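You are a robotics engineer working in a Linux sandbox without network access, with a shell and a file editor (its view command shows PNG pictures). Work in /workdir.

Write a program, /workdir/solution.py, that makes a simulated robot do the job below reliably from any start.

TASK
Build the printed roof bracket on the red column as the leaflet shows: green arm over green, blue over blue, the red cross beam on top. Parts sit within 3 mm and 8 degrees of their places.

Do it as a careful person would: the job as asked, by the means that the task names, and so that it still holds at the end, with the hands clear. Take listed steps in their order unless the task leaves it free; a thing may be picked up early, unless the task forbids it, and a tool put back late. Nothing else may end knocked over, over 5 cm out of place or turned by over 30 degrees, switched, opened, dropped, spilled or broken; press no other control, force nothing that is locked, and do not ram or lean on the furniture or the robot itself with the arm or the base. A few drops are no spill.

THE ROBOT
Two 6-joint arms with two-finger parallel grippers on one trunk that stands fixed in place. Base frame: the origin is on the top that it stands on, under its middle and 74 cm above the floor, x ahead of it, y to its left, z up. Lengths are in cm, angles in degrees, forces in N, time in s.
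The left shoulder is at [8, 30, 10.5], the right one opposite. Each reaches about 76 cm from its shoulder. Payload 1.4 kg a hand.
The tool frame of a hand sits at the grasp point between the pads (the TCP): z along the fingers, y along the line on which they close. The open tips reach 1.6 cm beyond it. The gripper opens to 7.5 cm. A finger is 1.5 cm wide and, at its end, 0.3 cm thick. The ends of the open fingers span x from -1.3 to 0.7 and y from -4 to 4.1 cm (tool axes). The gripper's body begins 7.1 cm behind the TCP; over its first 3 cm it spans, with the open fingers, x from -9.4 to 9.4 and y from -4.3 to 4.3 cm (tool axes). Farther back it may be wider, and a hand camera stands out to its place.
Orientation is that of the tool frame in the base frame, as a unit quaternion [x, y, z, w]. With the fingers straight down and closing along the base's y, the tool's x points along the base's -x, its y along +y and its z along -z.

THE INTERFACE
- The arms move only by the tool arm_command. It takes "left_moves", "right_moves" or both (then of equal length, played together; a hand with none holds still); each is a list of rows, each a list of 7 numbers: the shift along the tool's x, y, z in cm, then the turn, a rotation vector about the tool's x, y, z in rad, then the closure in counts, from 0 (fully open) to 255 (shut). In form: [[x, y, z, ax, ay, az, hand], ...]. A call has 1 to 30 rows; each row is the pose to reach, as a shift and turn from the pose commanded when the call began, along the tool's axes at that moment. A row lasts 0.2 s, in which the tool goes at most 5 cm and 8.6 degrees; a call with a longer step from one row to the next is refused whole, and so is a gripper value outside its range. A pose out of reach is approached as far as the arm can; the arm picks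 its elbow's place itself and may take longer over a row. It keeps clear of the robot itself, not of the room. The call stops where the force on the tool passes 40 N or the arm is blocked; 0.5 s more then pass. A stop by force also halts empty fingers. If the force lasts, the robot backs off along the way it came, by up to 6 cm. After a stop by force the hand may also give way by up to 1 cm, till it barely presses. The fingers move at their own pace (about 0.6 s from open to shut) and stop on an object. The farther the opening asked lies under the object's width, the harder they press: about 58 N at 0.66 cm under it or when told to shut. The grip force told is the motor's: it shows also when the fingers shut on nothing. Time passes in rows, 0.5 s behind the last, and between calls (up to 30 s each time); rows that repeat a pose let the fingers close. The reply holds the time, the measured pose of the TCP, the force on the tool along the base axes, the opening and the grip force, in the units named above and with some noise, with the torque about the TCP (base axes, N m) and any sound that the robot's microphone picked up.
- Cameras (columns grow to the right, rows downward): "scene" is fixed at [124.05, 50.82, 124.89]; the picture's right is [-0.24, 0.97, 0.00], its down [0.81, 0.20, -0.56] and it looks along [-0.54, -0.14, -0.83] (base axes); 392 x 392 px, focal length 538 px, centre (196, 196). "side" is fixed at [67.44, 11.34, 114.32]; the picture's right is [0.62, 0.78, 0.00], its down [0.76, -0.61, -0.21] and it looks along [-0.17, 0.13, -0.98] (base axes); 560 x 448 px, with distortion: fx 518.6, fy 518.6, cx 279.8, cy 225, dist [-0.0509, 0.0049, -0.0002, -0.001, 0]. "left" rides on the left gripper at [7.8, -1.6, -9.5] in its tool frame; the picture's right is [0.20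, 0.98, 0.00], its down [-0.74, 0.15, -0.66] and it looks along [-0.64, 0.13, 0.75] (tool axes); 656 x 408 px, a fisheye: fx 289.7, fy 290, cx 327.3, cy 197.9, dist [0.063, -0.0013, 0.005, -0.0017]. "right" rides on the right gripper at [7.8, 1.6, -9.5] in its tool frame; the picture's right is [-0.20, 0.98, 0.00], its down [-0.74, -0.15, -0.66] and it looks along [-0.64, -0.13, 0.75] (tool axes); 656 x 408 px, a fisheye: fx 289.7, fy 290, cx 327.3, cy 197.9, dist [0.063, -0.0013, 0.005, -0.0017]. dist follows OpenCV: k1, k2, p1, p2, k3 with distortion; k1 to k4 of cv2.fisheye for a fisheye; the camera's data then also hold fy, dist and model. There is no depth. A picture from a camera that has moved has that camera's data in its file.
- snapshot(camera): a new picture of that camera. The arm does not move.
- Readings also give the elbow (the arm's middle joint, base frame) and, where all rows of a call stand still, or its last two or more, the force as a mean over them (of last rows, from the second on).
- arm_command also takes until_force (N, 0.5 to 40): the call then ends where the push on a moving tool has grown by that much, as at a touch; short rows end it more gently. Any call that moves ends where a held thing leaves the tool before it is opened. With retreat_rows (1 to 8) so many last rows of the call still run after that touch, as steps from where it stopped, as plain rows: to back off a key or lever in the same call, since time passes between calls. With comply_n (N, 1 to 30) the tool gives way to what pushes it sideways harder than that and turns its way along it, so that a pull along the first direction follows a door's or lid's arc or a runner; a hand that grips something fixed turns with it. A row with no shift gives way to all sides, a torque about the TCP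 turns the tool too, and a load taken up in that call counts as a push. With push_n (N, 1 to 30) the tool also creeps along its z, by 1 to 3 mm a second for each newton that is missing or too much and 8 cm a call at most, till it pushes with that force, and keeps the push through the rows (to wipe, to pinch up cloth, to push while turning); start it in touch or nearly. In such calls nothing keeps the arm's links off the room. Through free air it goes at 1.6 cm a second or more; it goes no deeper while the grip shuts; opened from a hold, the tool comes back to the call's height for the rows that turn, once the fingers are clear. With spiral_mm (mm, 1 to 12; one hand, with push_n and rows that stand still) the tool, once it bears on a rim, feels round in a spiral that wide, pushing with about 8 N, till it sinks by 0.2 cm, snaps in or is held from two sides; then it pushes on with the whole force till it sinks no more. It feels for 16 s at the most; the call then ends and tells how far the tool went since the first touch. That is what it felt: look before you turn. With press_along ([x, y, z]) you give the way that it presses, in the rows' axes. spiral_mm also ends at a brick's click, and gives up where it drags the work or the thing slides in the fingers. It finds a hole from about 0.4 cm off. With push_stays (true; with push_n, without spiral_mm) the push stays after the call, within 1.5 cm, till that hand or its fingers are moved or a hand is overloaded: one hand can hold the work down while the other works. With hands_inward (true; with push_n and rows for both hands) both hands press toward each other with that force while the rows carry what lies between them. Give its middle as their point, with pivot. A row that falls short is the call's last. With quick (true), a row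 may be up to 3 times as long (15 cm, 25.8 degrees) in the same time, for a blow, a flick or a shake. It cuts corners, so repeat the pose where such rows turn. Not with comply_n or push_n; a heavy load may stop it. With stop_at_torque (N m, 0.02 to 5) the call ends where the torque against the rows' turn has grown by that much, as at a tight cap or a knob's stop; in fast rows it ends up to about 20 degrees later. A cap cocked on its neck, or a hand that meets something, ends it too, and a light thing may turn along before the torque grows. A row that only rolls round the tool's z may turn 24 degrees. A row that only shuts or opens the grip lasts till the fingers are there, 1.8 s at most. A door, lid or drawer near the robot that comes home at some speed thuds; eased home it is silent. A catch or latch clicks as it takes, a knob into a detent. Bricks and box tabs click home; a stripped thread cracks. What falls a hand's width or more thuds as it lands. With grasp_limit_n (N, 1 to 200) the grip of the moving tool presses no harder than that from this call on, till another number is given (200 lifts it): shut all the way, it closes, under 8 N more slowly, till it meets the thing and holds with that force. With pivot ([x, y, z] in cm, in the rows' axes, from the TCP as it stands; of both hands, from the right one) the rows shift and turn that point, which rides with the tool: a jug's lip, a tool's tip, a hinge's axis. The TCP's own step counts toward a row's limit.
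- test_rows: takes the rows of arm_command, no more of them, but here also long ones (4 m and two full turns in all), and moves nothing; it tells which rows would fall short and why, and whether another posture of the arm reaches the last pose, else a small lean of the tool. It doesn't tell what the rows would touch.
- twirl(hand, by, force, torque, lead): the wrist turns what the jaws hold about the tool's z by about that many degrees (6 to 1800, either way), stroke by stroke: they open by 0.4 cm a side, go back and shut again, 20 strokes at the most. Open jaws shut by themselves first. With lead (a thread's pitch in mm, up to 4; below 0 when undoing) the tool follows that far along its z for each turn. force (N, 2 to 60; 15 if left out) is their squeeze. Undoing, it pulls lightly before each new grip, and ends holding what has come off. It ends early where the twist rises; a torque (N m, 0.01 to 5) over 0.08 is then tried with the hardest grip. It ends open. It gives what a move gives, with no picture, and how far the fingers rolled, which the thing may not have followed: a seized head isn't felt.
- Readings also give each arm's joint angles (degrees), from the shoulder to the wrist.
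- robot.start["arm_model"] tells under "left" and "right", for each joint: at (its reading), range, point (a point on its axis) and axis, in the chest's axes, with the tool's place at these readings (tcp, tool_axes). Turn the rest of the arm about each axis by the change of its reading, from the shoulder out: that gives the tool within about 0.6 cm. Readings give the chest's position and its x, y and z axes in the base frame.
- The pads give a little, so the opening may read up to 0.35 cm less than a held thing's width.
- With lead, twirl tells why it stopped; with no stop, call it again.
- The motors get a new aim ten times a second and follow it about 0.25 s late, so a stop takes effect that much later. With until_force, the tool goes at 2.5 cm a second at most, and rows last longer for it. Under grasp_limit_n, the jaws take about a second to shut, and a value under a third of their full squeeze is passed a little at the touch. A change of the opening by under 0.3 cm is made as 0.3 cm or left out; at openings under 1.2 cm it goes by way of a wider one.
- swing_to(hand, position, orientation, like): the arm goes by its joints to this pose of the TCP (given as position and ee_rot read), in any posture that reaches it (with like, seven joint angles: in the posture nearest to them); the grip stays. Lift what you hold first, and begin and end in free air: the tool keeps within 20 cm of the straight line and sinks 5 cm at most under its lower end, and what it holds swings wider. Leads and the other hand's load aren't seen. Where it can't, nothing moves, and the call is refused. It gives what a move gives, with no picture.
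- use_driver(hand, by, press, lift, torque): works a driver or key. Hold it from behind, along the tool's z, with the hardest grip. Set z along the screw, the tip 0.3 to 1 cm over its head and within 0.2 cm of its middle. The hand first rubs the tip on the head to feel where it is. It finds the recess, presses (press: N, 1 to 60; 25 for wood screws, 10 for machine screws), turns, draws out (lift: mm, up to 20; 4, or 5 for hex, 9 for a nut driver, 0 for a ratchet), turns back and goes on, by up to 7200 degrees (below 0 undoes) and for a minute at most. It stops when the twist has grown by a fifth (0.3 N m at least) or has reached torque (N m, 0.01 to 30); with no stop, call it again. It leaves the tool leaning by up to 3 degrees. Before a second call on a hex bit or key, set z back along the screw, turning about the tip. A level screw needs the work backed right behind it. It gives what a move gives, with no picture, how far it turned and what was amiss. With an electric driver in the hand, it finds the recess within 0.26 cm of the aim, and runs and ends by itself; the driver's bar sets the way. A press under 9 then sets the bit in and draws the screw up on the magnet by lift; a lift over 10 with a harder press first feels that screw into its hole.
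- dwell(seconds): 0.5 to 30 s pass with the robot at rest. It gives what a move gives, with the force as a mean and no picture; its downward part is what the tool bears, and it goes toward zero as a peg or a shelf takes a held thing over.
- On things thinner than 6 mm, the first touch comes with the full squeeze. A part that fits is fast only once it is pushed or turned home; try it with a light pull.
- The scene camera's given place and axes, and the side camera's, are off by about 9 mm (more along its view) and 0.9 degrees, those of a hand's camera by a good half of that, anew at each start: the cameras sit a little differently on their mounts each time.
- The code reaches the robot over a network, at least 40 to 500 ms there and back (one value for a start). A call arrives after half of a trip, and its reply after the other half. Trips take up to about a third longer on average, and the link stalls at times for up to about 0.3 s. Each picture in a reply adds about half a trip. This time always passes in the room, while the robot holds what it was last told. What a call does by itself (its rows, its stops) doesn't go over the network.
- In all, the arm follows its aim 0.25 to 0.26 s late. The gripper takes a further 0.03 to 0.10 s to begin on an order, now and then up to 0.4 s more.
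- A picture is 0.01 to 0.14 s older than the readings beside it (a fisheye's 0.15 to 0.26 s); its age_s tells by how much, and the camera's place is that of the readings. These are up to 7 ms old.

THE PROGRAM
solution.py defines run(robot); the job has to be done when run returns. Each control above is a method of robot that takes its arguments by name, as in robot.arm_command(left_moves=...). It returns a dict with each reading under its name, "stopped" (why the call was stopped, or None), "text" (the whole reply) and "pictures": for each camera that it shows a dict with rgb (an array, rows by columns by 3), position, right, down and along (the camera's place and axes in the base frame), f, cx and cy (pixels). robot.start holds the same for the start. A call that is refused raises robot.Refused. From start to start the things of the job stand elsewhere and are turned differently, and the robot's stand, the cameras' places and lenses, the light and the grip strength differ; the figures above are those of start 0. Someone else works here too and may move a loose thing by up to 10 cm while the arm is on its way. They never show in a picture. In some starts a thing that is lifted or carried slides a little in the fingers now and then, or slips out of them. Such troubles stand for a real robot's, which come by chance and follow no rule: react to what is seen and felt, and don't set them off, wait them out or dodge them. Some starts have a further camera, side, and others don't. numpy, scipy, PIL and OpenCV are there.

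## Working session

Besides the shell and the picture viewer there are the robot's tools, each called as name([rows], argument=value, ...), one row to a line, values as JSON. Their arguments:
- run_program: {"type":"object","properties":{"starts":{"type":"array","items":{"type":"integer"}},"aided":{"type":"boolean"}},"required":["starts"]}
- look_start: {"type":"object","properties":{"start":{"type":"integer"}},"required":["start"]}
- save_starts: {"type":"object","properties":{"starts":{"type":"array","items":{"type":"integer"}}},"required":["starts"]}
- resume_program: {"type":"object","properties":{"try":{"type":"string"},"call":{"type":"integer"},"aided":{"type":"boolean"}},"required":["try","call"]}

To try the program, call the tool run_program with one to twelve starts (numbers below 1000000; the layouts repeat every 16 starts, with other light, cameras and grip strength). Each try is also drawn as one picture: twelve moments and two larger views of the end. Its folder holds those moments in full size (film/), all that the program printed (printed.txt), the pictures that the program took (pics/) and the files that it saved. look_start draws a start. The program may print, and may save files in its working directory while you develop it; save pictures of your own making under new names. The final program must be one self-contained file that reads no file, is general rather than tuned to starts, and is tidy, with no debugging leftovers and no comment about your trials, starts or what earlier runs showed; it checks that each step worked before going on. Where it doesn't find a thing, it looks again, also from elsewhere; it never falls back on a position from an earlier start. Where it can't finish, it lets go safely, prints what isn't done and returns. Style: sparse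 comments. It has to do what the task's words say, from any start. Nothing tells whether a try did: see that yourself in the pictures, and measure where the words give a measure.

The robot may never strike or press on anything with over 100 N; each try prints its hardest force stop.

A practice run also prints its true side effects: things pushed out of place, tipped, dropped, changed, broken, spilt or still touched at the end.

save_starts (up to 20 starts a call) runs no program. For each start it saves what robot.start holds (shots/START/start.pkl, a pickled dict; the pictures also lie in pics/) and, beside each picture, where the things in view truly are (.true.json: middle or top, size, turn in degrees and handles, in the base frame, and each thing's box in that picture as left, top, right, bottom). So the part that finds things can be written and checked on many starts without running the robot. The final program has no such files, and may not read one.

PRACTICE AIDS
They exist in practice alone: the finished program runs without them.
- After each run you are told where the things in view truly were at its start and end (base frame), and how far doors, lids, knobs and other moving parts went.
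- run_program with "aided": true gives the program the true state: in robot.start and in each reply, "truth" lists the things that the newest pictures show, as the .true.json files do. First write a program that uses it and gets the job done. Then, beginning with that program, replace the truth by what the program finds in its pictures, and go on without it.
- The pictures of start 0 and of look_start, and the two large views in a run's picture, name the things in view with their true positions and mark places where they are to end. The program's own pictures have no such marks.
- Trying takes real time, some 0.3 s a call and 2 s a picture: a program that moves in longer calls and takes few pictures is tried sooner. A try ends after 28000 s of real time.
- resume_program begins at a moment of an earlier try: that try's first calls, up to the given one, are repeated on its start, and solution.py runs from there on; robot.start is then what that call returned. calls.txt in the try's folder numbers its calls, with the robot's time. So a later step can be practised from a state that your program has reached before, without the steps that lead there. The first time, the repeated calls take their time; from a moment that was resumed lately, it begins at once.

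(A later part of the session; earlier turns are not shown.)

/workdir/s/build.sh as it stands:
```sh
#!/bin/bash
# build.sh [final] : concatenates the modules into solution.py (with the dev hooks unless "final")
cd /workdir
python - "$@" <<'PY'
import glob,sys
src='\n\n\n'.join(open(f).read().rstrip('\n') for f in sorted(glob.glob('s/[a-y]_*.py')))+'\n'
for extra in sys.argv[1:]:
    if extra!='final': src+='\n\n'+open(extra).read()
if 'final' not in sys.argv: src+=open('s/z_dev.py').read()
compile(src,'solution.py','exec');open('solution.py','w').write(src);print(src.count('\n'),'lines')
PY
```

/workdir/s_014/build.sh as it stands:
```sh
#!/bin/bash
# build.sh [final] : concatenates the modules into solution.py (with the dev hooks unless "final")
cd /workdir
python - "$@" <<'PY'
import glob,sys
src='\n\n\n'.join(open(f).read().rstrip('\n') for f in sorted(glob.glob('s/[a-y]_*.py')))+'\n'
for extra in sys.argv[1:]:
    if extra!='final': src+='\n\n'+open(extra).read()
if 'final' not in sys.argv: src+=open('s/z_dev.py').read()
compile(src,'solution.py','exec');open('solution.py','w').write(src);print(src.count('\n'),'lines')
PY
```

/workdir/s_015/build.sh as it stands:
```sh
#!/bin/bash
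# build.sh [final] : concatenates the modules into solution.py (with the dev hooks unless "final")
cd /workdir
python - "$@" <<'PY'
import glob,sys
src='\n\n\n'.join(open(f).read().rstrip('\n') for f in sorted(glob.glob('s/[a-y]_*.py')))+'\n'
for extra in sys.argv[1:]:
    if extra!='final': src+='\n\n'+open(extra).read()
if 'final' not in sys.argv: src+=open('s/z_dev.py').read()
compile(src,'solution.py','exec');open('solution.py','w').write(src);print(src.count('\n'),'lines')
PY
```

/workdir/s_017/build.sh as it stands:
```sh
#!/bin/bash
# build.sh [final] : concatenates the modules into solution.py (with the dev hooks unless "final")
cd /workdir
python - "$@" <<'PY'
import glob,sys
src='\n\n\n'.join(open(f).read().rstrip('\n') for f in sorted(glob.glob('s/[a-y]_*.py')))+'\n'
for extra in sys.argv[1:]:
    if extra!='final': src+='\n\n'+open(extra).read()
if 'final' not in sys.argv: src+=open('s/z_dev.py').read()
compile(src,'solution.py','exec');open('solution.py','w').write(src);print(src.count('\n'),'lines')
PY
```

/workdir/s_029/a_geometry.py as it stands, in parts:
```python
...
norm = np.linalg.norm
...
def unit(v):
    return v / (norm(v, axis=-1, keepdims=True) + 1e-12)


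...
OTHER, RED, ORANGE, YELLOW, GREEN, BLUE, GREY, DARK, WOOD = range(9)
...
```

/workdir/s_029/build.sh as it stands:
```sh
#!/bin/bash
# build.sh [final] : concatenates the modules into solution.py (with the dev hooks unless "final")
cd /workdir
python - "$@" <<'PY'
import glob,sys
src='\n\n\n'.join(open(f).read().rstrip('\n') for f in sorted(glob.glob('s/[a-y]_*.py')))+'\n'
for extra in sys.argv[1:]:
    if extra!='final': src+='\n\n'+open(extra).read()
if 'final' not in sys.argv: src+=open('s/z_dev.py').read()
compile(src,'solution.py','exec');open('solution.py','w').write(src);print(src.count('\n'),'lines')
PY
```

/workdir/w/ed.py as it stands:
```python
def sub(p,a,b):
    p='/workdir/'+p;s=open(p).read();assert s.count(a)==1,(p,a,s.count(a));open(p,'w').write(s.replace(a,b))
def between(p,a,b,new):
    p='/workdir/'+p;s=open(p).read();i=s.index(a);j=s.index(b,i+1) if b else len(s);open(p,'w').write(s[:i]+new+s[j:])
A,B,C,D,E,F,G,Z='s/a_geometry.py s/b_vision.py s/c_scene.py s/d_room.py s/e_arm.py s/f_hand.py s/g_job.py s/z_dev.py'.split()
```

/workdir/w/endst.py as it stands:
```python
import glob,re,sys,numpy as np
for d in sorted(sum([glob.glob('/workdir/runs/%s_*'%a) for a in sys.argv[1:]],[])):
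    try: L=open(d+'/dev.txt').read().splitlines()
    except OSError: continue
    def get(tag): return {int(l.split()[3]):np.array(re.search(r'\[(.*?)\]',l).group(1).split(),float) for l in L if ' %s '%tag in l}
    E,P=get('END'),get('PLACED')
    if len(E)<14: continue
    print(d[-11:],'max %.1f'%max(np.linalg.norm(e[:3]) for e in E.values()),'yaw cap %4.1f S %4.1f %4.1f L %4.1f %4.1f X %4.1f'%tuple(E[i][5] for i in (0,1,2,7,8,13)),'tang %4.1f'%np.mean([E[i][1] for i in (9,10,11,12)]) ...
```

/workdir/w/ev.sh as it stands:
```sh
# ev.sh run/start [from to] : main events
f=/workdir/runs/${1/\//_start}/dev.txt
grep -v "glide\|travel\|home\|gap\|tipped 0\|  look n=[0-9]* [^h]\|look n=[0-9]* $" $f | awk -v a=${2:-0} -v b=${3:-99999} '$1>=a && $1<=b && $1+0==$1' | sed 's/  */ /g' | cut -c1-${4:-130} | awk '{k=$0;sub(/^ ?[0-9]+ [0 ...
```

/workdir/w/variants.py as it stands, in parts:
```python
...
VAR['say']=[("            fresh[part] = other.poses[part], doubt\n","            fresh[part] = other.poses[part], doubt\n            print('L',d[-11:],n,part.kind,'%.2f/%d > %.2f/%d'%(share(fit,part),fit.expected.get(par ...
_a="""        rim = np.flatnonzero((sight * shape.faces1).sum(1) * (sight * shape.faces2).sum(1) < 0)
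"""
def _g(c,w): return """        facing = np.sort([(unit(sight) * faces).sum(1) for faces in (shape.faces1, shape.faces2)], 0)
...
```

```bash
cd /workdir/w && cat > e1.py <<'E'
from ed import *
sub(B,"""        rim = np.flatnonzero((sight * shape.faces1).sum(1) * (sight * shape.faces2).sum(1) < 0)
""","""        front, back = np.sort([(unit(sight) * faces).sum(1) for faces in (shape.faces1, shape.faces2)], 0)
        # Seen at a grazing angle, a part's face mirrors its surroundings and may pass for them.
        mirrors = (front > -.13) & (-front * self.f > 1.5 * norm(sight, axis=1)) & (shape.colour != DARK)
        rim = np.flatnonzero((front * back < 0) & ~mirrors)
""")
E
python e1.py && cd .. && s/build.sh && cp -r s s_030; df -h /workdir | tail -1
```

```text
2623 lines
/dev/vda        252G  3.1G   79G   4% /
```

run_program(starts=[100,101,102,103,104,105,106,107,108,109,110,111])

```text
start 100: the program ran to its end; ended at 1330 s after 803 calls; force stops 0; side effects: none; picture: runs/030_start100/film.png
truly, at the start (base frame, cm): column base middle [45.1, 35.8, 4.1], turned 43.0 degrees; cap block middle [25.7, 10.1, 1.5], turned 120.0 degrees; short green arm middle [56.0, 19.0, 1.6], turned -100.0 degrees; short blue arm middle [41.7, 18.6, 1.6], turned 15.0 degrees; bearing block middle [30.3, 3.8, 1.1], turned -95.0 degrees; bearing block middle [27.3, -5.3, 1.1], turned 106.0 degrees; bearing block middle [38.3, 27.2, 1.1], turned -38.0 degrees; bearing block middle [47.1, 10.9, 1.1], turned -141.0 degrees; long green arm middle [26.3, 35.8, 1.6], turned 53.0 degrees; long blue arm middle [25.7, 20.3, 1.6], turned 40.0 degrees; bearing block middle [75.3, 41.8, 1.1], turned -130.0 degrees; bearing block middle [56.1,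 29.7, 1.1], turned -28.0 degrees; bearing block middle [68.3, 30.8, 1.1], turned -147.0 degrees; bearing block middle [75.3, 52.5, 1.1], turned 164.0 degrees; cross beam middle [60.7, 53.3, 1.0], turned 94.0 degrees; leaflet middle [27.7, 62.0, 13.3], turned 50.0 degrees
truly, at the end (base frame, cm): column base middle [45.1, 35.8, 4.1], turned 43.0 degrees; cap block middle [45.1, 35.9, 8.7], turned 133.0 degrees; short green arm middle [45.1, 35.9, 10.6], turned -137.0 degrees; short blue arm middle [45.1, 35.9, 10.6], turned -47.0 degrees; bearing block middle [41.9, 39.4, 12.5], turned 133.0 degrees; bearing block middle [41.6, 32.7, 12.5], turned -137.0 degrees; bearing block middle [48.4, 32.4, 12.5], turned -47.0 degrees; bearing block middle [39.1, 42.5, 16.0], turned 133.0 degrees; long green arm middle [45.1, 36.0, 14.1], turned 43.0 degrees; long blue arm middle [45.1, 36.0, 14.1], turned -47.0 degrees; bearing block middle [38.7, 30.0, 16.0], turned -137.0 degrees; bearing block middle [51.6, 42.0, 16.0], turned 43.0 degrees; bearing block middle [48.6, 39.1, 12.5], turned -137.0 degrees; bearing block middle [51.1, 29.5, 16.0], turned 133.0 degrees; cross beam middle [45.1, 35.9, 17.2], turned -47.0 degrees; leaflet middle [27.7, 62.0, 13.3], turned 50.0 degrees
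the fingers did not get round the block
no room for the fingers at the short green arm
the bracket stands
calls 803 looks 170 sim 1330 cpu 196 real 1929

start 101: the program ran to its end; ended at 1305 s after 761 calls; force stops 0; side effects: none; picture: runs/030_start101/film.png
truly, at the start (base frame, cm): column base middle [45.6, 34.1, 4.1], turned 46.0 degrees; cap block middle [26.8, 6.7, 1.5], turned 153.0 degrees; short green arm middle [21.0, 29.0, 1.6], turned -145.0 degrees; short blue arm middle [19.9, -2.7, 1.6], turned 20.0 degrees; bearing block middle [46.0, 14.6, 1.1], turned 81.0 degrees; bearing block middle [34.7, 38.4, 1.1], turned 43.0 degrees; bearing block middle [41.1, 20.2, 1.1], turned 59.0 degrees; bearing block middle [53.0, 22.3, 1.1], turned -65.0 degrees; long green arm middle [25.5, 26.0, 1.6], turned 48.0 degrees; long blue arm middle [27.4, 21.0, 1.6], turned 43.0 degrees; bearing block middle [43.1, 9.2, 1.1], turned 163.0 degrees; bearing block middle [80.6, 43.2, 1.1], turned 7.0 degrees; bearing block middle [76.0, 36.1, 1.1], turned -161.0 degrees; bearing block middle [72.4, 29.8, 1.1], turned 81.0 degrees; cross beam middle [59.4, 51.6, 1.0], turned 90.0 degrees; leaflet middle [27.5, 56.7, 13.3], turned 45.0 degrees
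truly, at the end (base frame, cm): column base middle [45.6, 34.1, 4.1], turned 46.0 degrees; cap block middle [45.6, 34.1, 8.7], turned 137.0 degrees; short green arm middle [45.6, 34.1, 10.6], turned -134.0 degrees; short blue arm middle [45.6, 34.1, 10.6], turned 136.0 degrees; bearing block middle [42.1, 37.5, 12.5], turned -44.0 degrees; bearing block middle [52.0, 28.0, 16.0], turned 136.0 degrees; bearing block middle [49.0, 37.6, 12.5], turned 47.0 degrees; bearing block middle [42.3, 30.6, 12.5], turned 47.0 degrees; long green arm middle [45.7, 34.1, 14.1], turned 46.0 degrees; long blue arm middle [45.6, 34.1, 14.1], turned -44.0 degrees; bearing block middle [49.1, 30.8, 12.4], turned 137.0 degrees; bearing block middle [39.6, 27.7, 16.0], turned 46.0 degrees; bearing block middle [39.2, 40.1, 16.0], turned 136.0 degrees; bearing block middle [51.8, 40.5, 16.0], turned -134.0 degrees; cross beam middle [45.6, 34.0, 17.2], turned 136.0 degrees; leaflet middle [27.5, 56.7, 13.3], turned 45.0 degrees
the bracket stands
calls 761 looks 156 sim 1305 cpu 155 real 1880

start 102: the program ran to its end; ended at 1345 s after 716 calls; force stops 0; side effects: none; picture: runs/030_start102/film.png
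truly, at the start (base frame, cm): column base middle [44.9, 39.4, 4.1], turned 23.0 degrees; cap block middle [18.8, -0.9, 1.5], turned 164.0 degrees; short green arm middle [33.1, 17.9, 1.6], turned 36.0 degrees; short blue arm middle [34.0, 10.4, 1.6], turned -142.0 degrees; bearing block middle [43.9, 12.4, 1.1], turned 46.0 degrees; bearing block middle [62.3, 22.1, 1.1], turned 17.0 degrees; bearing block middle [51.0, 19.9, 1.1], turned -152.0 degrees; bearing block middle [33.6, 31.6, 1.1], turned 60.0 degrees; long green arm middle [16.4, 24.0, 1.6], turned -145.0 degrees; long blue arm middle [26.8, 19.2, 1.6], turned 40.0 degrees; bearing block middle [63.4, 31.6, 1.1], turned 39.0 degrees; bearing block middle [64.0, 41.0, 1.1], turned 103.0 degrees; bearing block middle [70.9, 34.2, 1.1], turned 105.0 degrees; bearing block middle [54.5, 29.1, 1.1], turned 177.0 degrees; cross beam middle [71.9, 61.2, 1.0], turned 27.0 degrees; leaflet middle [26.5, 60.6, 13.3], turned 51.0 degrees
truly, at the end (base frame, cm): column base middle [48.9, 40.0, 4.1], turned 51.0 degrees; cap block middle [48.9, 40.1, 8.7], turned -39.0 degrees; short green arm middle [48.9, 40.1, 10.6], turned 51.0 degrees; short blue arm middle [48.9, 40.1, 10.6], turned 141.0 degrees; bearing block middle [45.1, 43.1, 12.5], turned -39.0 degrees; bearing block middle [42.0, 45.7, 16.0], turned -39.0 degrees; bearing block middle [55.7, 34.5, 16.0], turned -39.0 degrees; bearing block middle [45.9, 36.4, 12.5], turned 51.0 degrees; long green arm middle [48.9, 40.1, 14.1], turned -129.0 degrees; long blue arm middle [48.8, 40.1, 14.1], turned -39.0 degrees; bearing block middle [54.4, 46.9, 16.0], turned 51.0 degrees; bearing block middle [51.9, 43.8, 12.5], turned -129.0 degrees; bearing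 block middle [52.5, 37.1, 12.5], turned 141.0 degrees; bearing block middle [43.3, 33.3, 16.0], turned -129.0 degrees; cross beam middle [48.9, 40.1, 17.2], turned 51.0 degrees; leaflet middle [26.5, 60.6, 13.3], turned 51.0 degrees
the fingers did not get round the block
the bracket stands
calls 716 looks 140 sim 1344 cpu 146 real 1838

start 103: the program ran to its end; ended at 1068 s after 677 calls; force stops 0; side effects: none; picture: runs/030_start103/film.png
truly, at the start (base frame, cm): column base middle [48.7, 39.4, 4.1], turned 46.0 degrees; cap block middle [27.4, -3.7, 1.5], turned 159.0 degrees; short green arm middle [46.1, 5.8, 1.6], turned 31.0 degrees; short blue arm middle [38.9, 10.9, 1.6], turned 76.0 degrees; bearing block middle [54.7, 19.6, 1.1], turned -46.0 degrees; bearing block middle [28.1, 14.8, 1.1], turned 60.0 degrees; bearing block middle [33.4, 38.1, 1.1], turned -135.0 degrees; bearing block middle [32.2, 18.8, 1.1], turned -54.0 degrees; long green arm middle [25.8, 26.5, 1.6], turned 45.0 degrees; long blue arm middle [28.4, 23.4, 1.6], turned 43.0 degrees; bearing block middle [61.4, 21.7, 1.1], turned -55.0 degrees; bearing block middle [49.8, 17.7, 1.1], turned 44.0 degrees; bearing block middle [61.5, 30.9, 1.1], turned -153.0 degrees; bearing block middle [74.9, 36.1, 1.1], turned -6.0 degrees; cross beam middle [65.8, 56.3, 1.0], turned 21.0 degrees; leaflet middle [31.1, 62.5, 13.3], turned 45.0 degrees
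truly, at the end (base frame, cm): column base middle [48.7, 39.4, 4.1], turned 46.0 degrees; cap block middle [48.6, 39.4, 8.7], turned -44.0 degrees; short green arm middle [48.6, 39.4, 10.6], turned 47.0 degrees; short blue arm middle [48.6, 39.4, 10.6], turned 137.0 degrees; bearing block middle [42.2, 45.5, 16.0], turned -43.0 degrees; bearing block middle [51.9, 42.9, 12.5], turned 47.0 degrees; bearing block middle [45.3, 36.0, 12.5], turned -133.0 degrees; bearing block middle [52.1, 36.2, 12.5], turned -43.0 degrees; long green arm middle [48.6, 39.5, 14.1], turned 47.0 degrees; long blue arm middle [48.6, 39.5, 14.1], turned -43.0 degrees; bearing block middle [55.0, 33.4, 16.0], turned 136.0 degrees; bearing block middle [45.1, 42.7, 12.4], turned -43.0 degrees; bearing block middle [42.5, 33.1, 16.0], turned -133.0 degrees; bearing block middle [54.6, 45.9, 16.0], turned 47.0 degrees; cross beam middle [48.6, 39.5, 17.2], turned -43.0 degrees; leaflet middle [31.1, 62.5, 13.3], turned 45.0 degrees
stopped in row 7 (left hand): the held thing left the tool; the commanded pose is now the measured one
the long green arm slipped out of the fingers
the long blue arm does not go in
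the bracket stands
calls 677 looks 145 sim 1068 cpu 142 real 1592

start 104: the program ran to its end; ended at 1356 s after 738 calls; force stops 0; side effects: none; picture: runs/030_start104/film.png
truly, at the start (base frame, cm): column base middle [45.3, 28.1, 4.1], turned 40.0 degrees; cap block middle [17.8, 0.7, 1.5], turned -75.0 degrees; short green arm middle [29.8, -8.1, 1.6], turned 120.0 degrees; short blue arm middle [40.5, 6.4, 1.6], turned 47.0 degrees; bearing block middle [30.8, 25.0, 1.1], turned 73.0 degrees; bearing block middle [34.4, -2.4, 1.1], turned 96.0 degrees; bearing block middle [44.8, 2.0, 1.1], turned 88.0 degrees; bearing block middle [34.7, 7.4, 1.1], turned -115.0 degrees; long green arm middle [16.4, 17.8, 1.6], turned 69.0 degrees; long blue arm middle [31.7, 14.2, 1.6], turned 45.0 degrees; bearing block middle [49.6, 13.2, 1.1], turned -144.0 degrees; bearing block middle [74.3, 36.3, 1.1], turned 124.0 degrees; bearing block middle [55.0, 11.2, 1.1], turned 31.0 degrees; bearing block middle [64.5, 23.8, 1.1], turned 97.0 degrees; cross beam middle [61.9, 49.9, 1.0], turned 48.0 degrees; leaflet middle [28.2, 52.8, 13.3], turned 47.0 degrees
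truly, at the end (base frame, cm): column base middle [45.3, 28.1, 4.1], turned 40.0 degrees; cap block middle [45.3, 28.1, 8.7], turned 39.0 degrees; short green arm middle [45.3, 28.1, 10.6], turned -141.0 degrees; short blue arm middle [45.3, 28.1, 10.6], turned 129.0 degrees; bearing block middle [49.0, 31.2, 12.5], turned -141.0 degrees; bearing block middle [52.1, 33.8, 16.0], turned 40.0 degrees; bearing block middle [50.9, 21.4, 16.0], turned 130.0 degrees; bearing block middle [48.3, 24.4, 12.5], turned -50.0 degrees; long green arm middle [45.3, 28.2, 14.1], turned -141.0 degrees; long blue arm middle [45.3, 28.2, 14.1], turned -50.0 degrees; bearing block middle [39.7, 35.0, 16.0], turned 130.0 degrees; bearing block middle [42.3, 31.9, 12.4], turned 130.0 degrees; bearing block middle [38.5, 22.6, 16.0], turned 40.0 degrees; bearing block middle [41.6, 25.1, 12.5], turned -141.0 degrees; cross beam middle [45.3, 28.2, 17.2], turned 40.0 degrees; leaflet middle [28.2, 52.8, 13.3], turned 47.0 degrees
the long blue arm does not go in
the cross beam cannot be put there as it is held
the bracket stands
calls 738 looks 148 sim 1356 cpu 152 real 2001

start 105: the program ran to its end; ended at 1063 s after 681 calls; force stops 0; side effects: none; picture: runs/030_start105/film.png
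truly, at the start (base frame, cm): column base middle [48.1, 30.7, 4.1], turned 40.0 degrees; cap block middle [15.2, 6.0, 1.5], turned 108.0 degrees; short green arm middle [28.8, 31.0, 1.6], turned -130.0 degrees; short blue arm middle [16.2, 22.0, 1.6], turned -147.0 degrees; bearing block middle [50.5, 5.6, 1.1], turned -130.0 degrees; bearing block middle [26.7, -3.6, 1.1], turned -51.0 degrees; bearing block middle [43.9, -1.5, 1.1], turned -61.0 degrees; bearing block middle [37.4, -3.1, 1.1], turned -180.0 degrees; long green arm middle [25.8, 19.4, 1.6], turned 45.0 degrees; long blue arm middle [32.1, 9.8, 1.6], turned -171.0 degrees; bearing block middle [55.2, 19.6, 1.1], turned 9.0 degrees; bearing block middle [43.0, 15.8, 1.1], turned -132.0 degrees; bearing block middle [69.9, 25.9, 1.1], turned -162.0 degrees; bearing block middle [81.0, 38.5, 1.1], turned -174.0 degrees; cross beam middle [63.4, 50.3, 1.0], turned -28.0 degrees; leaflet middle [28.6, 54.3, 13.3], turned 50.0 degrees
truly, at the end (base frame, cm): column base middle [48.1, 30.7, 4.1], turned 40.0 degrees; cap block middle [48.1, 30.7, 8.7], turned 130.0 degrees; short green arm middle [48.1, 30.7, 10.6], turned -140.0 degrees; short blue arm middle [48.1, 30.7, 10.6], turned 130.0 degrees; bearing block middle [53.9, 23.9, 16.0], turned -50.0 degrees; bearing block middle [44.4, 27.6, 12.5], turned 40.0 degrees; bearing block middle [42.6, 37.4, 16.0], turned -50.0 degrees; bearing block middle [55.0, 36.4, 16.0], turned -140.0 degrees; long green arm middle [48.2, 30.7, 14.1], turned 40.0 degrees; long blue arm middle [48.2, 30.7, 14.1], turned 130.0 degrees; bearing block middle [51.2, 27.1, 12.5], turned -50.0 degrees; bearing block middle [45.0, 34.4, 12.5], turned 130.0 degrees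; bearing block middle [41.5, 25.1, 16.0], turned -140.0 degrees; bearing block middle [51.8, 33.7, 12.5], turned 40.0 degrees; cross beam middle [48.1, 30.7, 17.2], turned -50.0 degrees; leaflet middle [28.6, 54.3, 13.3], turned 50.0 degrees
the block does not show where it was
no place to set the cross beam down
the bracket stands
calls 681 looks 140 sim 1063 cpu 159 real 1610

start 106: the program ran to its end; ended at 929 s after 592 calls; force stops 0; side effects: none; picture: runs/030_start106/film.png
truly, at the start (base frame, cm): column base middle [47.6, -33.8, 4.1], turned -142.0 degrees; cap block middle [2.0, -15.3, 1.5], turned 150.0 degrees; short green arm middle [29.3, -41.5, 1.6], turned -35.0 degrees; short blue arm middle [24.9, -31.7, 1.6], turned 35.0 degrees; bearing block middle [23.3, -46.5, 1.1], turned -150.0 degrees; bearing block middle [33.7, -37.8, 1.1], turned 4.0 degrees; bearing block middle [52.5, -48.8, 1.1], turned 173.0 degrees; bearing block middle [33.6, -59.6, 1.1], turned 34.0 degrees; long green arm middle [34.4, -13.4, 1.6], turned -36.0 degrees; long blue arm middle [18.1, -14.2, 1.6], turned -73.0 degrees; bearing block middle [15.1, -33.4, 1.1], turned 36.0 degrees; bearing block middle [41.2, -52.4, 1.1], turned 10.0 degrees; bearing block middle [33.0, -51.9, 1.1], turned 168.0 degrees; bearing block middle [43.4, -66.2, 1.1], turned -102.0 degrees; cross beam middle [66.2, -63.1, 1.0], turned 68.0 degrees
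truly, at the end (base frame, cm): column base middle [47.6, -33.8, 4.1], turned -142.0 degrees; cap block middle [47.6, -33.8, 8.7], turned 38.0 degrees; short green arm middle [47.6, -33.8, 10.6], turned 38.0 degrees; short blue arm middle [47.6, -33.7, 10.6], turned -52.0 degrees; bearing block middle [44.6, -30.0, 12.5], turned 128.0 degrees; bearing block middle [54.6, -28.3, 16.0], turned 38.0 degrees; bearing block middle [43.8, -36.7, 12.5], turned -142.0 degrees; bearing block middle [51.4, -30.8, 12.5], turned 38.0 degrees; long green arm middle [47.7, -33.8, 14.1], turned 38.0 degrees; long blue arm middle [47.7, -33.8, 14.1], turned 128.0 degrees; bearing block middle [40.7, -39.2, 16.0], turned -142.0 degrees; bearing block middle [42.3, -26.9, 16.0], turned -52.0 degrees; bearing block middle [50.6, -37.5, 12.5], turned 128.0 degrees; bearing block middle [53.2, -40.7, 16.0], turned -52.0 degrees; cross beam middle [47.7, -33.7, 17.2], turned 128.0 degrees; leaflet middle [61.3, -14.0, 13.3], turned -50.0 degrees
the cap does not go in
right hand out of reach, approached as far as the arm can
right hand out of reach, approached as far as the arm can
the bracket stands
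calls 592 looks 116 sim 929 cpu 88 real 1349

start 107: the program ran to its end; ended at 1075 s after 567 calls; force stops 0; side effects: none; picture: runs/030_start107/film.png
truly, at the start (base frame, cm): column base middle [35.7, -30.5, 4.1], turned -38.0 degrees; cap block middle [15.6, -32.1, 1.5], turned 138.0 degrees; short green arm middle [42.7, -18.8, 1.6], turned -64.0 degrees; short blue arm middle [2.5, -17.8, 1.6], turned -141.0 degrees; bearing block middle [12.0, -15.4, 1.1], turned -142.0 degrees; bearing block middle [21.3, -40.6, 1.1], turned -120.0 degrees; bearing block middle [28.4, -39.5, 1.1], turned -43.0 degrees; bearing block middle [19.3, -20.0, 1.1], turned -79.0 degrees; long green arm middle [29.4, -5.7, 1.6], turned -41.0 degrees; long blue arm middle [22.6, -15.6, 1.6], turned -45.0 degrees; bearing block middle [30.7, -54.0, 1.1], turned 103.0 degrees; bearing block middle [42.6, -62.7, 1.1], turned 135.0 degrees; bearing block middle [25.2, -44.3, 1.1], turned 28.0 degrees; bearing block middle [47.1, -70.5, 1.1], turned -174.0 degrees; cross beam middle [51.6, -45.3, 1.0], turned 0.0 degrees; leaflet middle [49.0, -3.8, 13.3], turned -46.0 degrees
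truly, at the end (base frame, cm): column base middle [35.7, -30.5, 4.1], turned -38.0 degrees; cap block middle [35.6, -30.5, 8.7], turned -37.0 degrees; short green arm middle [35.7, -30.5, 10.6], turned -127.0 degrees; short blue arm middle [35.7, -30.5, 10.6], turned 143.0 degrees; bearing block middle [32.8, -34.4, 12.5], turned 53.0 degrees; bearing block middle [28.7, -25.3, 16.0], turned 143.0 degrees; bearing block middle [39.5, -33.4, 12.5], turned -37.0 degrees; bearing block middle [38.6, -26.7, 12.5], turned -127.0 degrees; long green arm middle [35.7, -30.5, 14.1], turned -127.0 degrees; long blue arm middle [35.7, -30.6, 14.1], turned -37.0 degrees; bearing block middle [31.9, -27.6, 12.5], turned 143.0 degrees; bearing block middle [42.8, -35.9, 16.0], turned 143.0 degrees; bearing block middle [41.0, -23.5, 16.0], turned 53.0 degrees; bearing block middle [30.4, -37.6, 16.0], turned -127.0 degrees; cross beam middle [35.7, -30.5, 17.2], turned 53.0 degrees; leaflet middle [49.0, -3.8, 13.3], turned -46.0 degrees
right hand out of reach, approached as far as the arm can
right hand out of reach, approached as far as the arm can
the bracket stands otherwise than thought
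the bracket stands
calls 567 looks 120 sim 1074 cpu 114 real 1448

start 108: the program ran to its end; ended at 1236 s after 789 calls; force stops 0; side effects: none; picture: runs/030_start108/film.png
truly, at the start (base frame, cm): column base middle [46.8, 33.9, 4.1], turned 40.0 degrees; cap block middle [24.8, 5.9, 1.5], turned 131.0 degrees; short green arm middle [30.5, -5.2, 1.6], turned 15.0 degrees; short blue arm middle [34.1, 15.8, 1.6], turned -134.0 degrees; bearing block middle [45.3, 9.7, 1.1], turned 162.0 degrees; bearing block middle [39.8, 6.6, 1.1], turned 60.0 degrees; bearing block middle [51.2, 12.0, 1.1], turned 166.0 degrees; bearing block middle [56.5, 17.4, 1.1], turned -17.0 degrees; long green arm middle [20.7, 25.5, 1.6], turned 66.0 degrees; long blue arm middle [30.9, 21.3, 1.6], turned 47.0 degrees; bearing block middle [43.9, 18.3, 1.1], turned 125.0 degrees; bearing block middle [62.7, 27.9, 1.1], turned -170.0 degrees; bearing block middle [50.4, 18.9, 1.1], turned 40.0 degrees; bearing block middle [72.4, 35.7, 1.1], turned -42.0 degrees; cross beam middle [59.4, 51.6, 1.0], turned 90.0 degrees; leaflet middle [24.8, 55.9, 13.3], turned 41.0 degrees
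truly, at the end (base frame, cm): column base middle [46.8, 33.9, 4.1], turned 40.0 degrees; cap block middle [46.8, 34.0, 8.7], turned 129.0 degrees; short green arm middle [46.8, 34.0, 10.6], turned 39.0 degrees; short blue arm middle [46.8, 34.0, 10.6], turned 129.0 degrees; bearing block middle [52.3, 27.1, 16.0], turned -50.0 degrees; bearing block middle [50.5, 37.0, 12.5], turned 39.0 degrees; bearing block middle [40.0, 28.4, 16.0], turned -140.0 degrees; bearing block middle [53.6, 39.5, 16.0], turned -141.0 degrees; long green arm middle [46.8, 33.9, 14.1], turned 39.0 degrees; long blue arm middle [46.8, 33.9, 14.1], turned -51.0 degrees; bearing block middle [49.8, 30.3, 12.5], turned 129.0 degrees; bearing block middle [43.2, 31.0, 12.5], turned 40.0 degrees; bearing block middle [43.7, 37.7, 12.4], turned 129.0 degrees; bearing block middle [41.2, 40.7, 16.0], turned 130.0 degrees; cross beam middle [46.8, 33.9, 17.2], turned 130.0 degrees; leaflet middle [24.8, 55.9, 13.3], turned 41.0 degrees
stopped in row 7 (left hand): the held thing left the tool; the commanded pose is now the measured one
the long green arm slipped out of the fingers
the bracket stands
calls 789 looks 158 sim 1236 cpu 160 real 1786

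start 109: the program ran to its end; ended at 1297 s after 680 calls; force stops 0; side effects: none; picture: runs/030_start109/film.png
truly, at the start (base frame, cm): column base middle [40.9, -43.1, 4.1], turned -49.0 degrees; cap block middle [27.2, -47.9, 1.5], turned 80.0 degrees; short green arm middle [15.5, -11.4, 1.6], turned 20.0 degrees; short blue arm middle [24.7, -33.5, 1.6], turned -46.0 degrees; bearing block middle [17.0, -26.7, 1.1], turned 131.0 degrees; bearing block middle [18.3, -37.5, 1.1], turned -89.0 degrees; bearing block middle [43.7, -11.7, 1.1], turned 27.0 degrees; bearing block middle [44.9, -26.9, 1.1], turned -140.0 degrees; long green arm middle [23.9, -26.9, 1.6], turned -45.0 degrees; long blue arm middle [30.8, -24.0, 1.6], turned -38.0 degrees; bearing block middle [50.4, -66.7, 1.1], turned -15.0 degrees; bearing block middle [56.0, -73.0, 1.1], turned 158.0 degrees; bearing block middle [45.3, -58.0, 1.1], turned 150.0 degrees; bearing block middle [37.6, -60.0, 1.1], turned 14.0 degrees; cross beam middle [62.7, -51.6, 1.0], turned 47.0 degrees
truly, at the end (base frame, cm): column base middle [40.9, -43.1, 4.1], turned -49.0 degrees; cap block middle [40.9, -43.1, 8.7], turned 131.0 degrees; short green arm middle [40.9, -43.1, 10.6], turned 42.0 degrees; short blue arm middle [40.9, -43.1, 10.6], turned -49.0 degrees; bearing block middle [44.1, -46.6, 12.5], turned 131.0 degrees; bearing block middle [44.5, -40.0, 12.5], turned 42.0 degrees; bearing block middle [34.3, -49.0, 16.0], turned -138.0 degrees; bearing block middle [37.7, -39.5, 12.5], turned 131.0 degrees; long green arm middle [40.9, -43.1, 14.1], turned 42.0 degrees; long blue arm middle [40.9, -43.2, 14.1], turned -48.0 degrees; bearing block middle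 [35.1, -36.6, 16.0], turned -48.0 degrees; bearing block middle [37.3, -46.3, 12.5], turned -138.0 degrees; bearing block middle [47.5, -37.3, 16.0], turned -138.0 degrees; bearing block middle [46.7, -49.7, 16.0], turned -49.0 degrees; cross beam middle [40.9, -43.2, 17.2], turned 42.0 degrees; leaflet middle [72.0, -27.0, 13.3], turned -49.0 degrees
the block does not show where it was
the block is held otherwise than thought
the short blue arm does not go in
the bracket stands
calls 680 looks 140 sim 1296 cpu 181 real 1890

start 110: the program ran to its end; ended at 1044 s after 690 calls; force stops 0; side effects: none; picture: runs/030_start110/film.png
truly, at the start (base frame, cm): column base middle [45.6, 26.9, 4.1], turned 48.0 degrees; cap block middle [15.6, -4.4, 1.5], turned 103.0 degrees; short green arm middle [30.7, 13.3, 1.6], turned -152.0 degrees; short blue arm middle [46.5, 7.8, 1.6], turned 141.0 degrees; bearing block middle [34.8, 3.3, 1.1], turned -132.0 degrees; bearing block middle [19.4, 3.8, 1.1], turned -112.0 degrees; bearing block middle [37.3, -3.3, 1.1], turned 152.0 degrees; bearing block middle [56.5, 8.1, 1.1], turned -75.0 degrees; long green arm middle [23.1, 23.5, 1.6], turned 50.0 degrees; long blue arm middle [25.6, 19.5, 1.6], turned 45.0 degrees; bearing block middle [67.9, 25.0, 1.1], turned 163.0 degrees; bearing block middle [65.4, 18.9, 1.1], turned -26.0 degrees; bearing block middle [52.0, 15.4, 1.1], turned 73.0 degrees; bearing block middle [79.5, 36.6, 1.1], turned -41.0 degrees; cross beam middle [60.3, 44.6, 1.0], turned 91.0 degrees; leaflet middle [31.1, 53.5, 13.3], turned 46.0 degrees
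truly, at the end (base frame, cm): column base middle [49.5, 32.1, 4.1], turned 46.0 degrees; cap block middle [49.5, 32.1, 8.7], turned 137.0 degrees; short green arm middle [49.6, 32.2, 10.6], turned -133.0 degrees; short blue arm middle [49.6, 32.1, 10.6], turned 138.0 degrees; bearing block middle [53.1, 28.9, 12.5], turned 137.0 degrees; bearing block middle [46.0, 35.3, 12.5], turned -43.0 degrees; bearing block middle [55.5, 38.6, 16.0], turned -133.0 degrees; bearing block middle [43.1, 38.1, 16.0], turned -43.0 degrees; long green arm middle [49.5, 32.1, 14.1], turned 47.0 degrees; long blue arm middle [49.5, 32.1, 14.1], turned -43.0 degrees; bearing block middle [52.8, 35.7, 12.5], turned 47.0 degrees; bearing block middle [56.0, 26.1, 16.0], turned 137.0 degrees; bearing block middle [43.5, 25.7, 16.0], turned 47.0 degrees; bearing block middle [46.3, 28.7, 12.5], turned -133.0 degrees; cross beam middle [49.5, 32.1, 17.2], turned -133.0 degrees; leaflet middle [31.1, 53.5, 13.3], turned 46.0 degrees
the base does not show where it was
the base lies otherwise than thought
the bracket stands
calls 690 looks 137 sim 1044 cpu 139 real 1563

start 111: the program ran to its end; ended at 980 s after 652 calls; force stops 0; side effects: none; picture: runs/030_start111/film.png
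truly, at the start (base frame, cm): column base middle [49.2, 29.6, 4.1], turned 38.0 degrees; cap block middle [24.5, 13.6, 1.5], turned -30.0 degrees; short green arm middle [34.1, -8.9, 1.6], turned -105.0 degrees; short blue arm middle [19.9, 3.1, 1.6], turned 172.0 degrees; bearing block middle [45.3, 2.9, 1.1], turned 39.0 degrees; bearing block middle [42.1, 8.7, 1.1], turned -38.0 degrees; bearing block middle [50.0, 7.7, 1.1], turned 151.0 degrees; bearing block middle [46.6, 13.6, 1.1], turned -173.0 degrees; long green arm middle [22.4, 27.5, 1.6], turned -125.0 degrees; long blue arm middle [37.3, 12.1, 1.6], turned -130.0 degrees; bearing block middle [42.7, 45.3, 1.1], turned -132.0 degrees; bearing block middle [67.3, 25.9, 1.1], turned -50.0 degrees; bearing block middle [64.3, 21.2, 1.1], turned -103.0 degrees; bearing block middle [71.3, 29.7, 1.1], turned -103.0 degrees; cross beam middle [67.4, 53.4, 1.0], turned -79.0 degrees; leaflet middle [28.2, 54.1, 13.3], turned 44.0 degrees
truly, at the end (base frame, cm): column base middle [49.2, 29.6, 4.1], turned 38.0 degrees; cap block middle [49.1, 29.6, 8.7], turned 128.0 degrees; short green arm middle [49.1, 29.6, 10.6], turned 38.0 degrees; short blue arm middle [49.2, 29.6, 10.6], turned 128.0 degrees; bearing block middle [52.9, 32.6, 12.5], turned 38.0 degrees; bearing block middle [54.5, 22.7, 16.0], turned -52.0 degrees; bearing block middle [42.2, 24.2, 16.0], turned -142.0 degrees; bearing block middle [43.7, 36.6, 16.0], turned 128.0 degrees; long green arm middle [49.1, 29.6, 14.1], turned -142.0 degrees; long blue arm middle [49.1, 29.6, 14.1], turned 128.0 degrees; bearing block middle [45.3, 26.7, 12.5], turned -142.0 degrees; bearing block middle [52.1, 25.8, 12.5], turned -52.0 degrees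; bearing block middle [46.2, 33.4, 12.5], turned -52.0 degrees; bearing block middle [56.1, 35.0, 16.0], turned -142.0 degrees; cross beam middle [49.1, 29.6, 17.2], turned -52.0 degrees; leaflet middle [28.2, 54.1, 13.3], turned 44.0 degrees
no room for the fingers at the block
the block does not show where it was
the bracket stands
calls 652 looks 135 sim 980 cpu 142 real 1458
```

```bash
cd /workdir/w && ls ../runs/030_start100 ../runs/030_start100/film | tr '\n' ' '; python endst.py 030 | cut -c1-170; for s in 103:long 104:long 109:short; do k=${s#*:}; s=${s%:*}; n=$(grep "PICK.*$k blue" ../runs/030_start$s/dev.txt | tail -1| awk '{print $1}'); m=$(grep "PLACED.*$k blue" ../runs/030_start$s/dev.txt | tail -1| awk '{print $1}'); echo == $s;  bash ev.sh 030/$s $n $m 125 | tail -20; done
```

```text
../runs/030_start100: calls.txt dev.txt film film.png log.pkl pics printed.txt solution.py  ../runs/030_start100/film: 00_0s.png 01_102s.png 02_190s.png 03_355s.png 04_525s.png 05_691s.png 06_815s.png 07_964s.png 08_1050s.png 09_1142s.png 10_1225s.png 11_1330s.png 30_start100 max 2.1 yaw cap  0.1 S  0.1 -0.0 L  0.1 -0.1 X  0.2 tang -0.0 centre [0.3 0.6] | placed tang -0.6 max 2.1
30_start101 max 1.4 yaw cap  0.3 S -0.0  0.0 L  0.3  0.1 X  0.2 tang  0.3 centre [-0.2 -0.5] | placed tang  1.4 max 2.8
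30_start102 max 1.4 yaw cap -0.0 S  0.1 -0.3 L  0.4  0.1 X  0.1 tang  0.1 centre [1.  0.2] | placed tang  0.8 max 1.6
30_start103 max 1.8 yaw cap -0.2 S  0.3  0.5 L  0.3  0.7 X  0.3 tang  0.6 centre [0.2 1.4] | placed tang  1.3 max 3.2
30_start104 max 1.7 yaw cap -1.2 S -0.5 -0.9 L -0.4 -0.4 X -0.4 tang -0.6 centre [0.5 0.9] | placed tang  0.4 max 1.7
30_start105 max 1.9 yaw cap  0.4 S  0.6  0.2 L  0.5  0.4 X  0.4 tang  0.5 centre [ 0.8 -0.2] | placed tang  0.4 max 1.6
30_start106 max 1.8 yaw cap -0.0 S  0.2  0.2 L  0.4  0.4 X  0.3 tang  0.6 centre [ 0.9 -0. ] | placed tang  0.3 max 1.5
30_start107 max 1.4 yaw cap  0.2 S  0.7  0.6 L  0.6  0.4 X  0.3 tang  0.5 centre [-0.  -0.1] | placed tang  0.1 max 2.3
30_start108 max 1.4 yaw cap -0.5 S  0.0 -0.8 L -0.2 -0.4 X -0.0 tang -0.3 centre [-0.4  0.2] | placed tang -0.4 max 1.5
30_start109 max 1.1 yaw cap -0.0 S  0.3 -0.3 L  0.3  0.1 X  0.4 tang  0.1 centre [-0.6 -0.4] | placed tang  1.0 max 1.8
30_start110 max 1.2 yaw cap  1.2 S  0.7  0.6 L  0.9  0.7 X  0.4 tang  0.9 centre [-0.2  0.1] | placed tang  1.6 max 2.6
30_start111 max 1.3 yaw cap -0.2 S -0.6 -0.8 L -0.2 -0.4 X -0.0 tang -0.2 centre [-0.6  0.1] | placed tang -1.0 max 1.9
== 103
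 456 744.2 PLACED 7 long green arm [2.0 0.9 0.3 0.7 -0.2 -0.0] goal [0.1 0.8 0.2 0.0 -0.0 -0.3] (0.9782608695652174, 92)
 456 744.2 PICK long blue arm [28.62 23.86 -0. ] grasp [-3.14 0. 2.16] lean 37 [-38. -11. 140. 44. 35. 81.]
 468 763.6 PUT [48.9 40.18 12.64] tilt 0
 469 763.6 look n=15 held 0.80/82 [-0.7 0.5 0.6 0.5 -0.0 0.4]
 472 769.2 look n=15 held 0.87/77 [-0.7 0.5 0.8 0.6 -0.1 0.5] B:0.53/32
 476 774.9 look n=15 held 0.86/69 [-0.8 0.6 0.7 0.8 -0.1 0.2] B:0.69/35
 490 797.6 WIGGLE long blue arm [-0.0 -1.5 3.2 0.0 0.0 0.0]
 490 797.6 SETBACK the long blue arm does not go in
 491 799.6 PUT [48.85 40.18 12.64] tilt 0
 492 799.6 look n=15 held 0.88/75 [-0.7 0.6 0.8 0.8 -0.0 0.3] B:0.57/35
 495 802.2 look n=15 held 0.84/79 [-0.7 0.7 0.8 0.8 -0.2 0.4] B:0.53/32
 499 807.9 look n=15 held 0.83/70 [-0.9 0.8 1.0 1.0 -0.2 0.3] B:0.57/35
 514 826.9 PLACED 8 long blue arm [1.7 0.2 0.3 -0.0 -0.8 0.9] goal [1.2 0.4 0.4 0.0 -0.0 0.3] (0.9491525423728814, 59)
 514 826.9 PICK block [19.97 7.31 -0.01] grasp [-0.74 0. 1.96] lean 38 [-73. -3. 133. 39. 33. 75.]
== 104
 424 788.1 PLACED 7 long green arm [2.8 1.5 0.3 0.7 -0.1 0.1] goal [0.1 1.0 0.3 0.0 -0.0 0.1] (0.9772727272727273, 88)
 424 788.1 PICK long blue arm [31.05 14.31 0. ] grasp [-3.04 0. 2.34] lean 22 [-42. 7. 119. 49. 21. 86.]
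 436 811.7 PUT [44.74 28.61 12.67] tilt 0
 437 811.7 look n=15 held 0.99/88 [0.4 0.3 -2.2 0.4 0.4 0.4]
 440 818.2 look n=15 held 1.00/83 [0.2 0.4 -1.9 0.5 0.2 0.4] B:0.59/17
 444 825.2 look n=15 held 1.00/86 [0.1 0.5 -1.5 0.7 0.1 0.4]
 458 850.5 WIGGLE long blue arm [0.7 -0.8 6.5 0.0 0.0 0.0]
 458 850.5 SETBACK the long blue arm does not go in
 459 852.9 PUT [44.61 28.58 12.68] tilt 0
 460 852.9 look n=15 held 1.00/83 [0.0 0.5 -1.3 0.9 -0.0 0.3]
 463 855.3 look n=15 held 1.00/80 [0.0 0.6 -1.3 1.0 -0.0 0.3] B:0.58/19
 467 862.3 look n=15 held 1.00/85 [0.0 0.6 -1.1 1.1 -0.0 0.2]
 475 880.1 WIGGLE long blue arm [-0.5 -2.0 2.9 0.0 0.0 0.0]
 484 891.9 PLACED 8 long blue arm [1.2 -0.3 0.5 -0.2 -0.2 0.2] goal [1.4 -0.1 0.5 0.0 0.0 0.2] (1.0, 65)
 484 891.9 PICK block [33.7 -2.23 0.01] grasp [0. 0. 2.21] lean -30 [ -65. 25. 108. 33. 27. -112.]
== 109
 253 554.6 PLACED 1 short green arm [-2.1 -0.9 0.3 -0.8 -0.2 0.2] goal [-0.2 -0.1 0.4 0.0 0.0 -0.0] (1.0, 70)
 253 554.6 PICK short blue arm [ 23.45 -33.07 0. ] grasp [ 5.49 -0. 2.49] lean 7 [ -4. -25. 146. 50. -7. -41.]
 264 577.7 PUT [ 39.75 -42.76 9.05] tilt 0
 265 577.7 look n=15 held 1.00/43 [0.5 -0.3 -0.0 0.4 -0.0 0.1] B:0.65/34
 268 581.9 look n=15 held 1.00/38 [-0.1 -0.3 0.1 0.4 0.3 0.1]
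 272 588.9 look n=15 held 0.97/40 [0.1 -0.3 0.4 0.5 0.2 0.1] B:0.64/22
 286 615.0 WIGGLE short blue arm [1.7 0.3 6.3 0.0 0.0 0.0]
 286 615.0 SETBACK the short blue arm does not go in
 287 617.5 PUT [ 39.66 -42.7 9.04] tilt 0
 288 617.5 look n=15 held 0.97/40 [-0.0 -0.4 0.4 0.4 0.3 0.1] B:0.57/21
 291 620.3 look n=15 held 0.94/33 [-0.6 -0.5 0.5 0.4 0.2 -0.1] B:0.62/24
 295 627.5 look n=15 held 1.00/40 [-0.2 -0.5 0.8 0.4 0.2 -0.0]
 312 653.4 PLACED 2 short blue arm [0.8 -0.5 0.4 0.4 0.3 -0.3] goal [0.6 -0.5 0.5 -0.0 -0.0 -0.2] (1.0, 83)
 312 653.4 PICK block [ 29.18 -12.09 -0.01] grasp [ 0.57 -0. 1.97] lean 15 [ 37. 5. 123. 34. 3. 18.]
```

View /workdir/runs/030_start109/film.png

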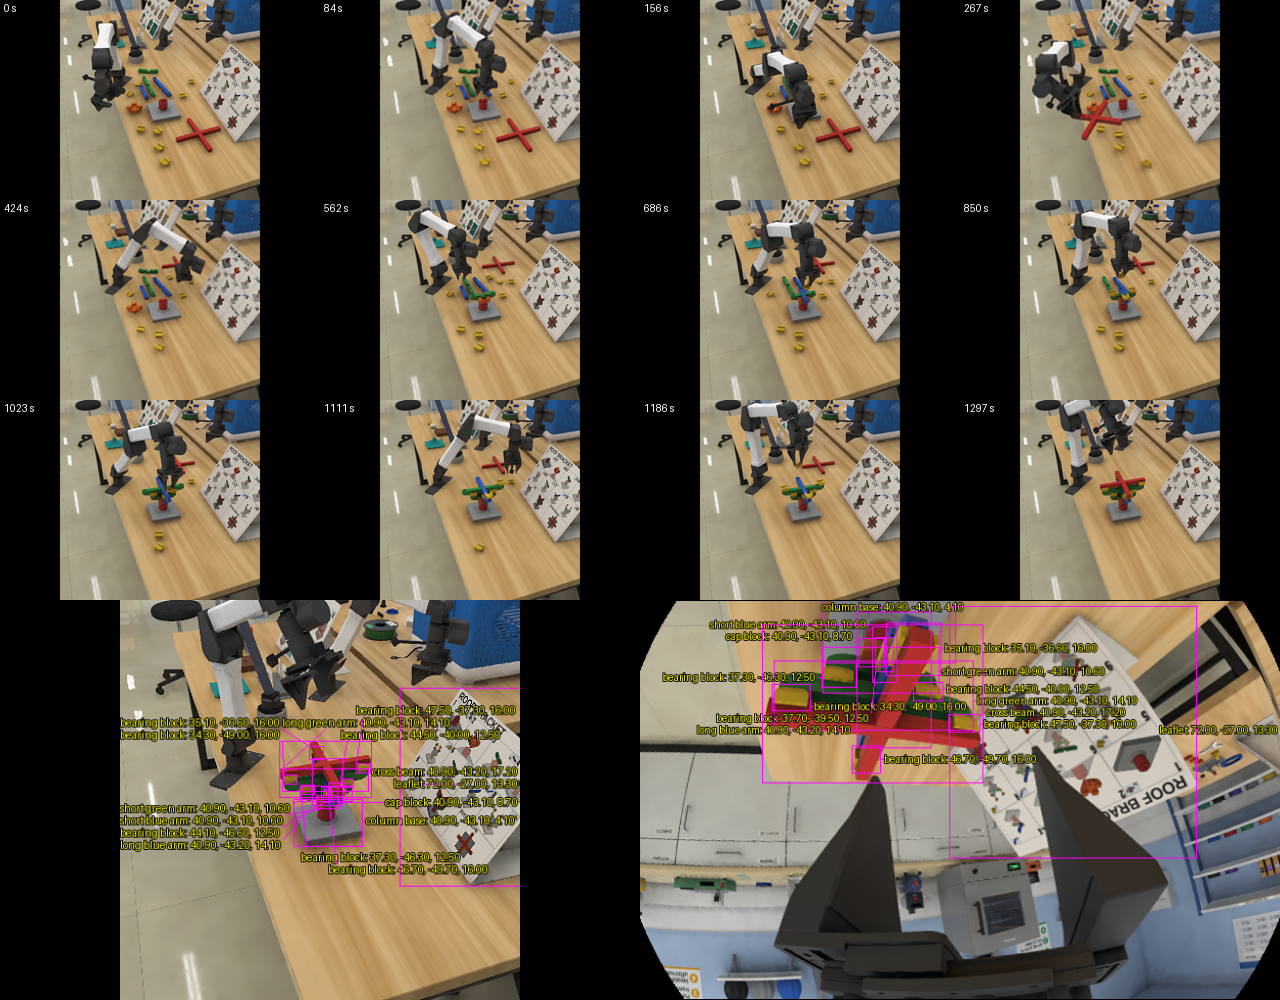

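```bash
cd /workdir && for r in 025 027 028 029 030; do for i in 1 7; do echo -n "$r $i: "; grep -h "PLACED $i " runs/$r*/dev.txt | sed 's/.*arm \[//' | awk '{printf "%s ",$1}'; echo; done; done; grep -c "WIGGLE.*blue" runs/02[78]*/dev.txt runs/030*/dev.txt | grep -v ":0"; for x in "103 476 490" "104 444 458" "109 272 286"; do set -- $x; awk -v a=$2 -v b=$3 '$1>=a&&$1<=b' runs/030_start$1/dev.txt | sed 's/  */ /g' | cut -c1-100; echo; done
```

```text
025 1: -1.0 1.5 0.2 0.1 1.3 -0.2 -0.5 0.2 -1.0 2.6 
025 7: -0.7 -0.3 -0.1 1.1 1.8 1.0 0.8 -0.6 0.0 1.8 
027 1: -1.0 0.7 0.5 0.4 1.5 -0.1 -1.5 -2.5 
027 7: 0.3 1.8 0.4 0.0 0.1 0.9 0.7 1.3 
028 1: 0.2 0.1 -0.8 1.1 0.9 0.6 0.3 -1.2 -1.2 -0.1 -0.2 
028 7: 1.0 0.8 0.4 0.1 1.0 1.2 1.0 -0.3 1.2 -0.2 -0.3 
029 1: -0.1 -0.6 -0.6 0.0 
029 7: -0.0 -0.5 -0.5 -0.7 
030 1: 0.2 0.2 -0.4 -1.7 -0.5 0.1 0.1 -0.8 -1.3 -2.1 0.2 -0.5 
030 7: -0.5 1.1 0.7 2.0 2.8 0.0 1.3 -0.4 0.8 1.1 1.1 0.4 
runs/027_start79/dev.txt:1
runs/028_start87/dev.txt:1
runs/028_start92/dev.txt:1
runs/030_start103/dev.txt:1
runs/030_start104/dev.txt:2
runs/030_start109/dev.txt:1
 476 774.9 look n=15 held 0.86/69 [-0.8 0.6 0.7 0.8 -0.1 0.2] B:0.69/35
 484 784.2 home 0.55 [-0.0 0.4 0.2 0.1 0.1 -0.1]
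 485 786.1 glide [-0.0 0.5 -2.5 -0.1 0.3 0.2]
 488 789.1 home 0.40 [0.2 0.3 0.4 -0.2 -0.1 -0.0]
 489 790.9 glide [1.3 -1.5 5.9 -0.3 -1.2 -0.2]
 490 797.6 WIGGLE long blue arm [-0.0 -1.5 3.2 0.0 0.0 0.0]
 490 797.6 SETBACK the long blue arm does not go in

 444 825.2 look n=15 held 1.00/86 [0.1 0.5 -1.5 0.7 0.1 0.4]
 452 835.8 home 1.22 [-0.5 -0.6 -0.6 0.1 0.1 -0.3]
 453 837.8 glide [-0.3 0.5 -0.3 0.0 0.3 -0.2]
 456 841.5 home 0.39 [-0.1 0.2 1.2 -0.0 -0.1 -0.2]
 457 843.5 glide [0.4 -0.7 6.3 0.1 -0.4 -0.2]
 458 850.5 WIGGLE long blue arm [0.7 -0.8 6.5 0.0 0.0 0.0]
 458 850.5 SETBACK the long blue arm does not go in

 272 588.9 look n=15 held 0.97/40 [0.1 -0.3 0.4 0.5 0.2 0.1] B:0.64/22
 280 600.2 home 0.30 [0.1 -0.3 -0.6 0.0 0.1 0.1]
 281 602.2 glide [-0.7 0.1 -0.8 -0.1 0.4 0.1]
 284 606.1 home 0.68 [-0.2 -0.4 0.2 -0.1 0.1 -0.1]
 285 608.2 glide [0.5 0.4 5.7 -0.2 -1.0 0.3]
 286 615.0 WIGGLE short blue arm [1.7 0.3 6.3 0.0 0.0 0.0]
 286 615.0 SETBACK the short blue arm does not go in
```

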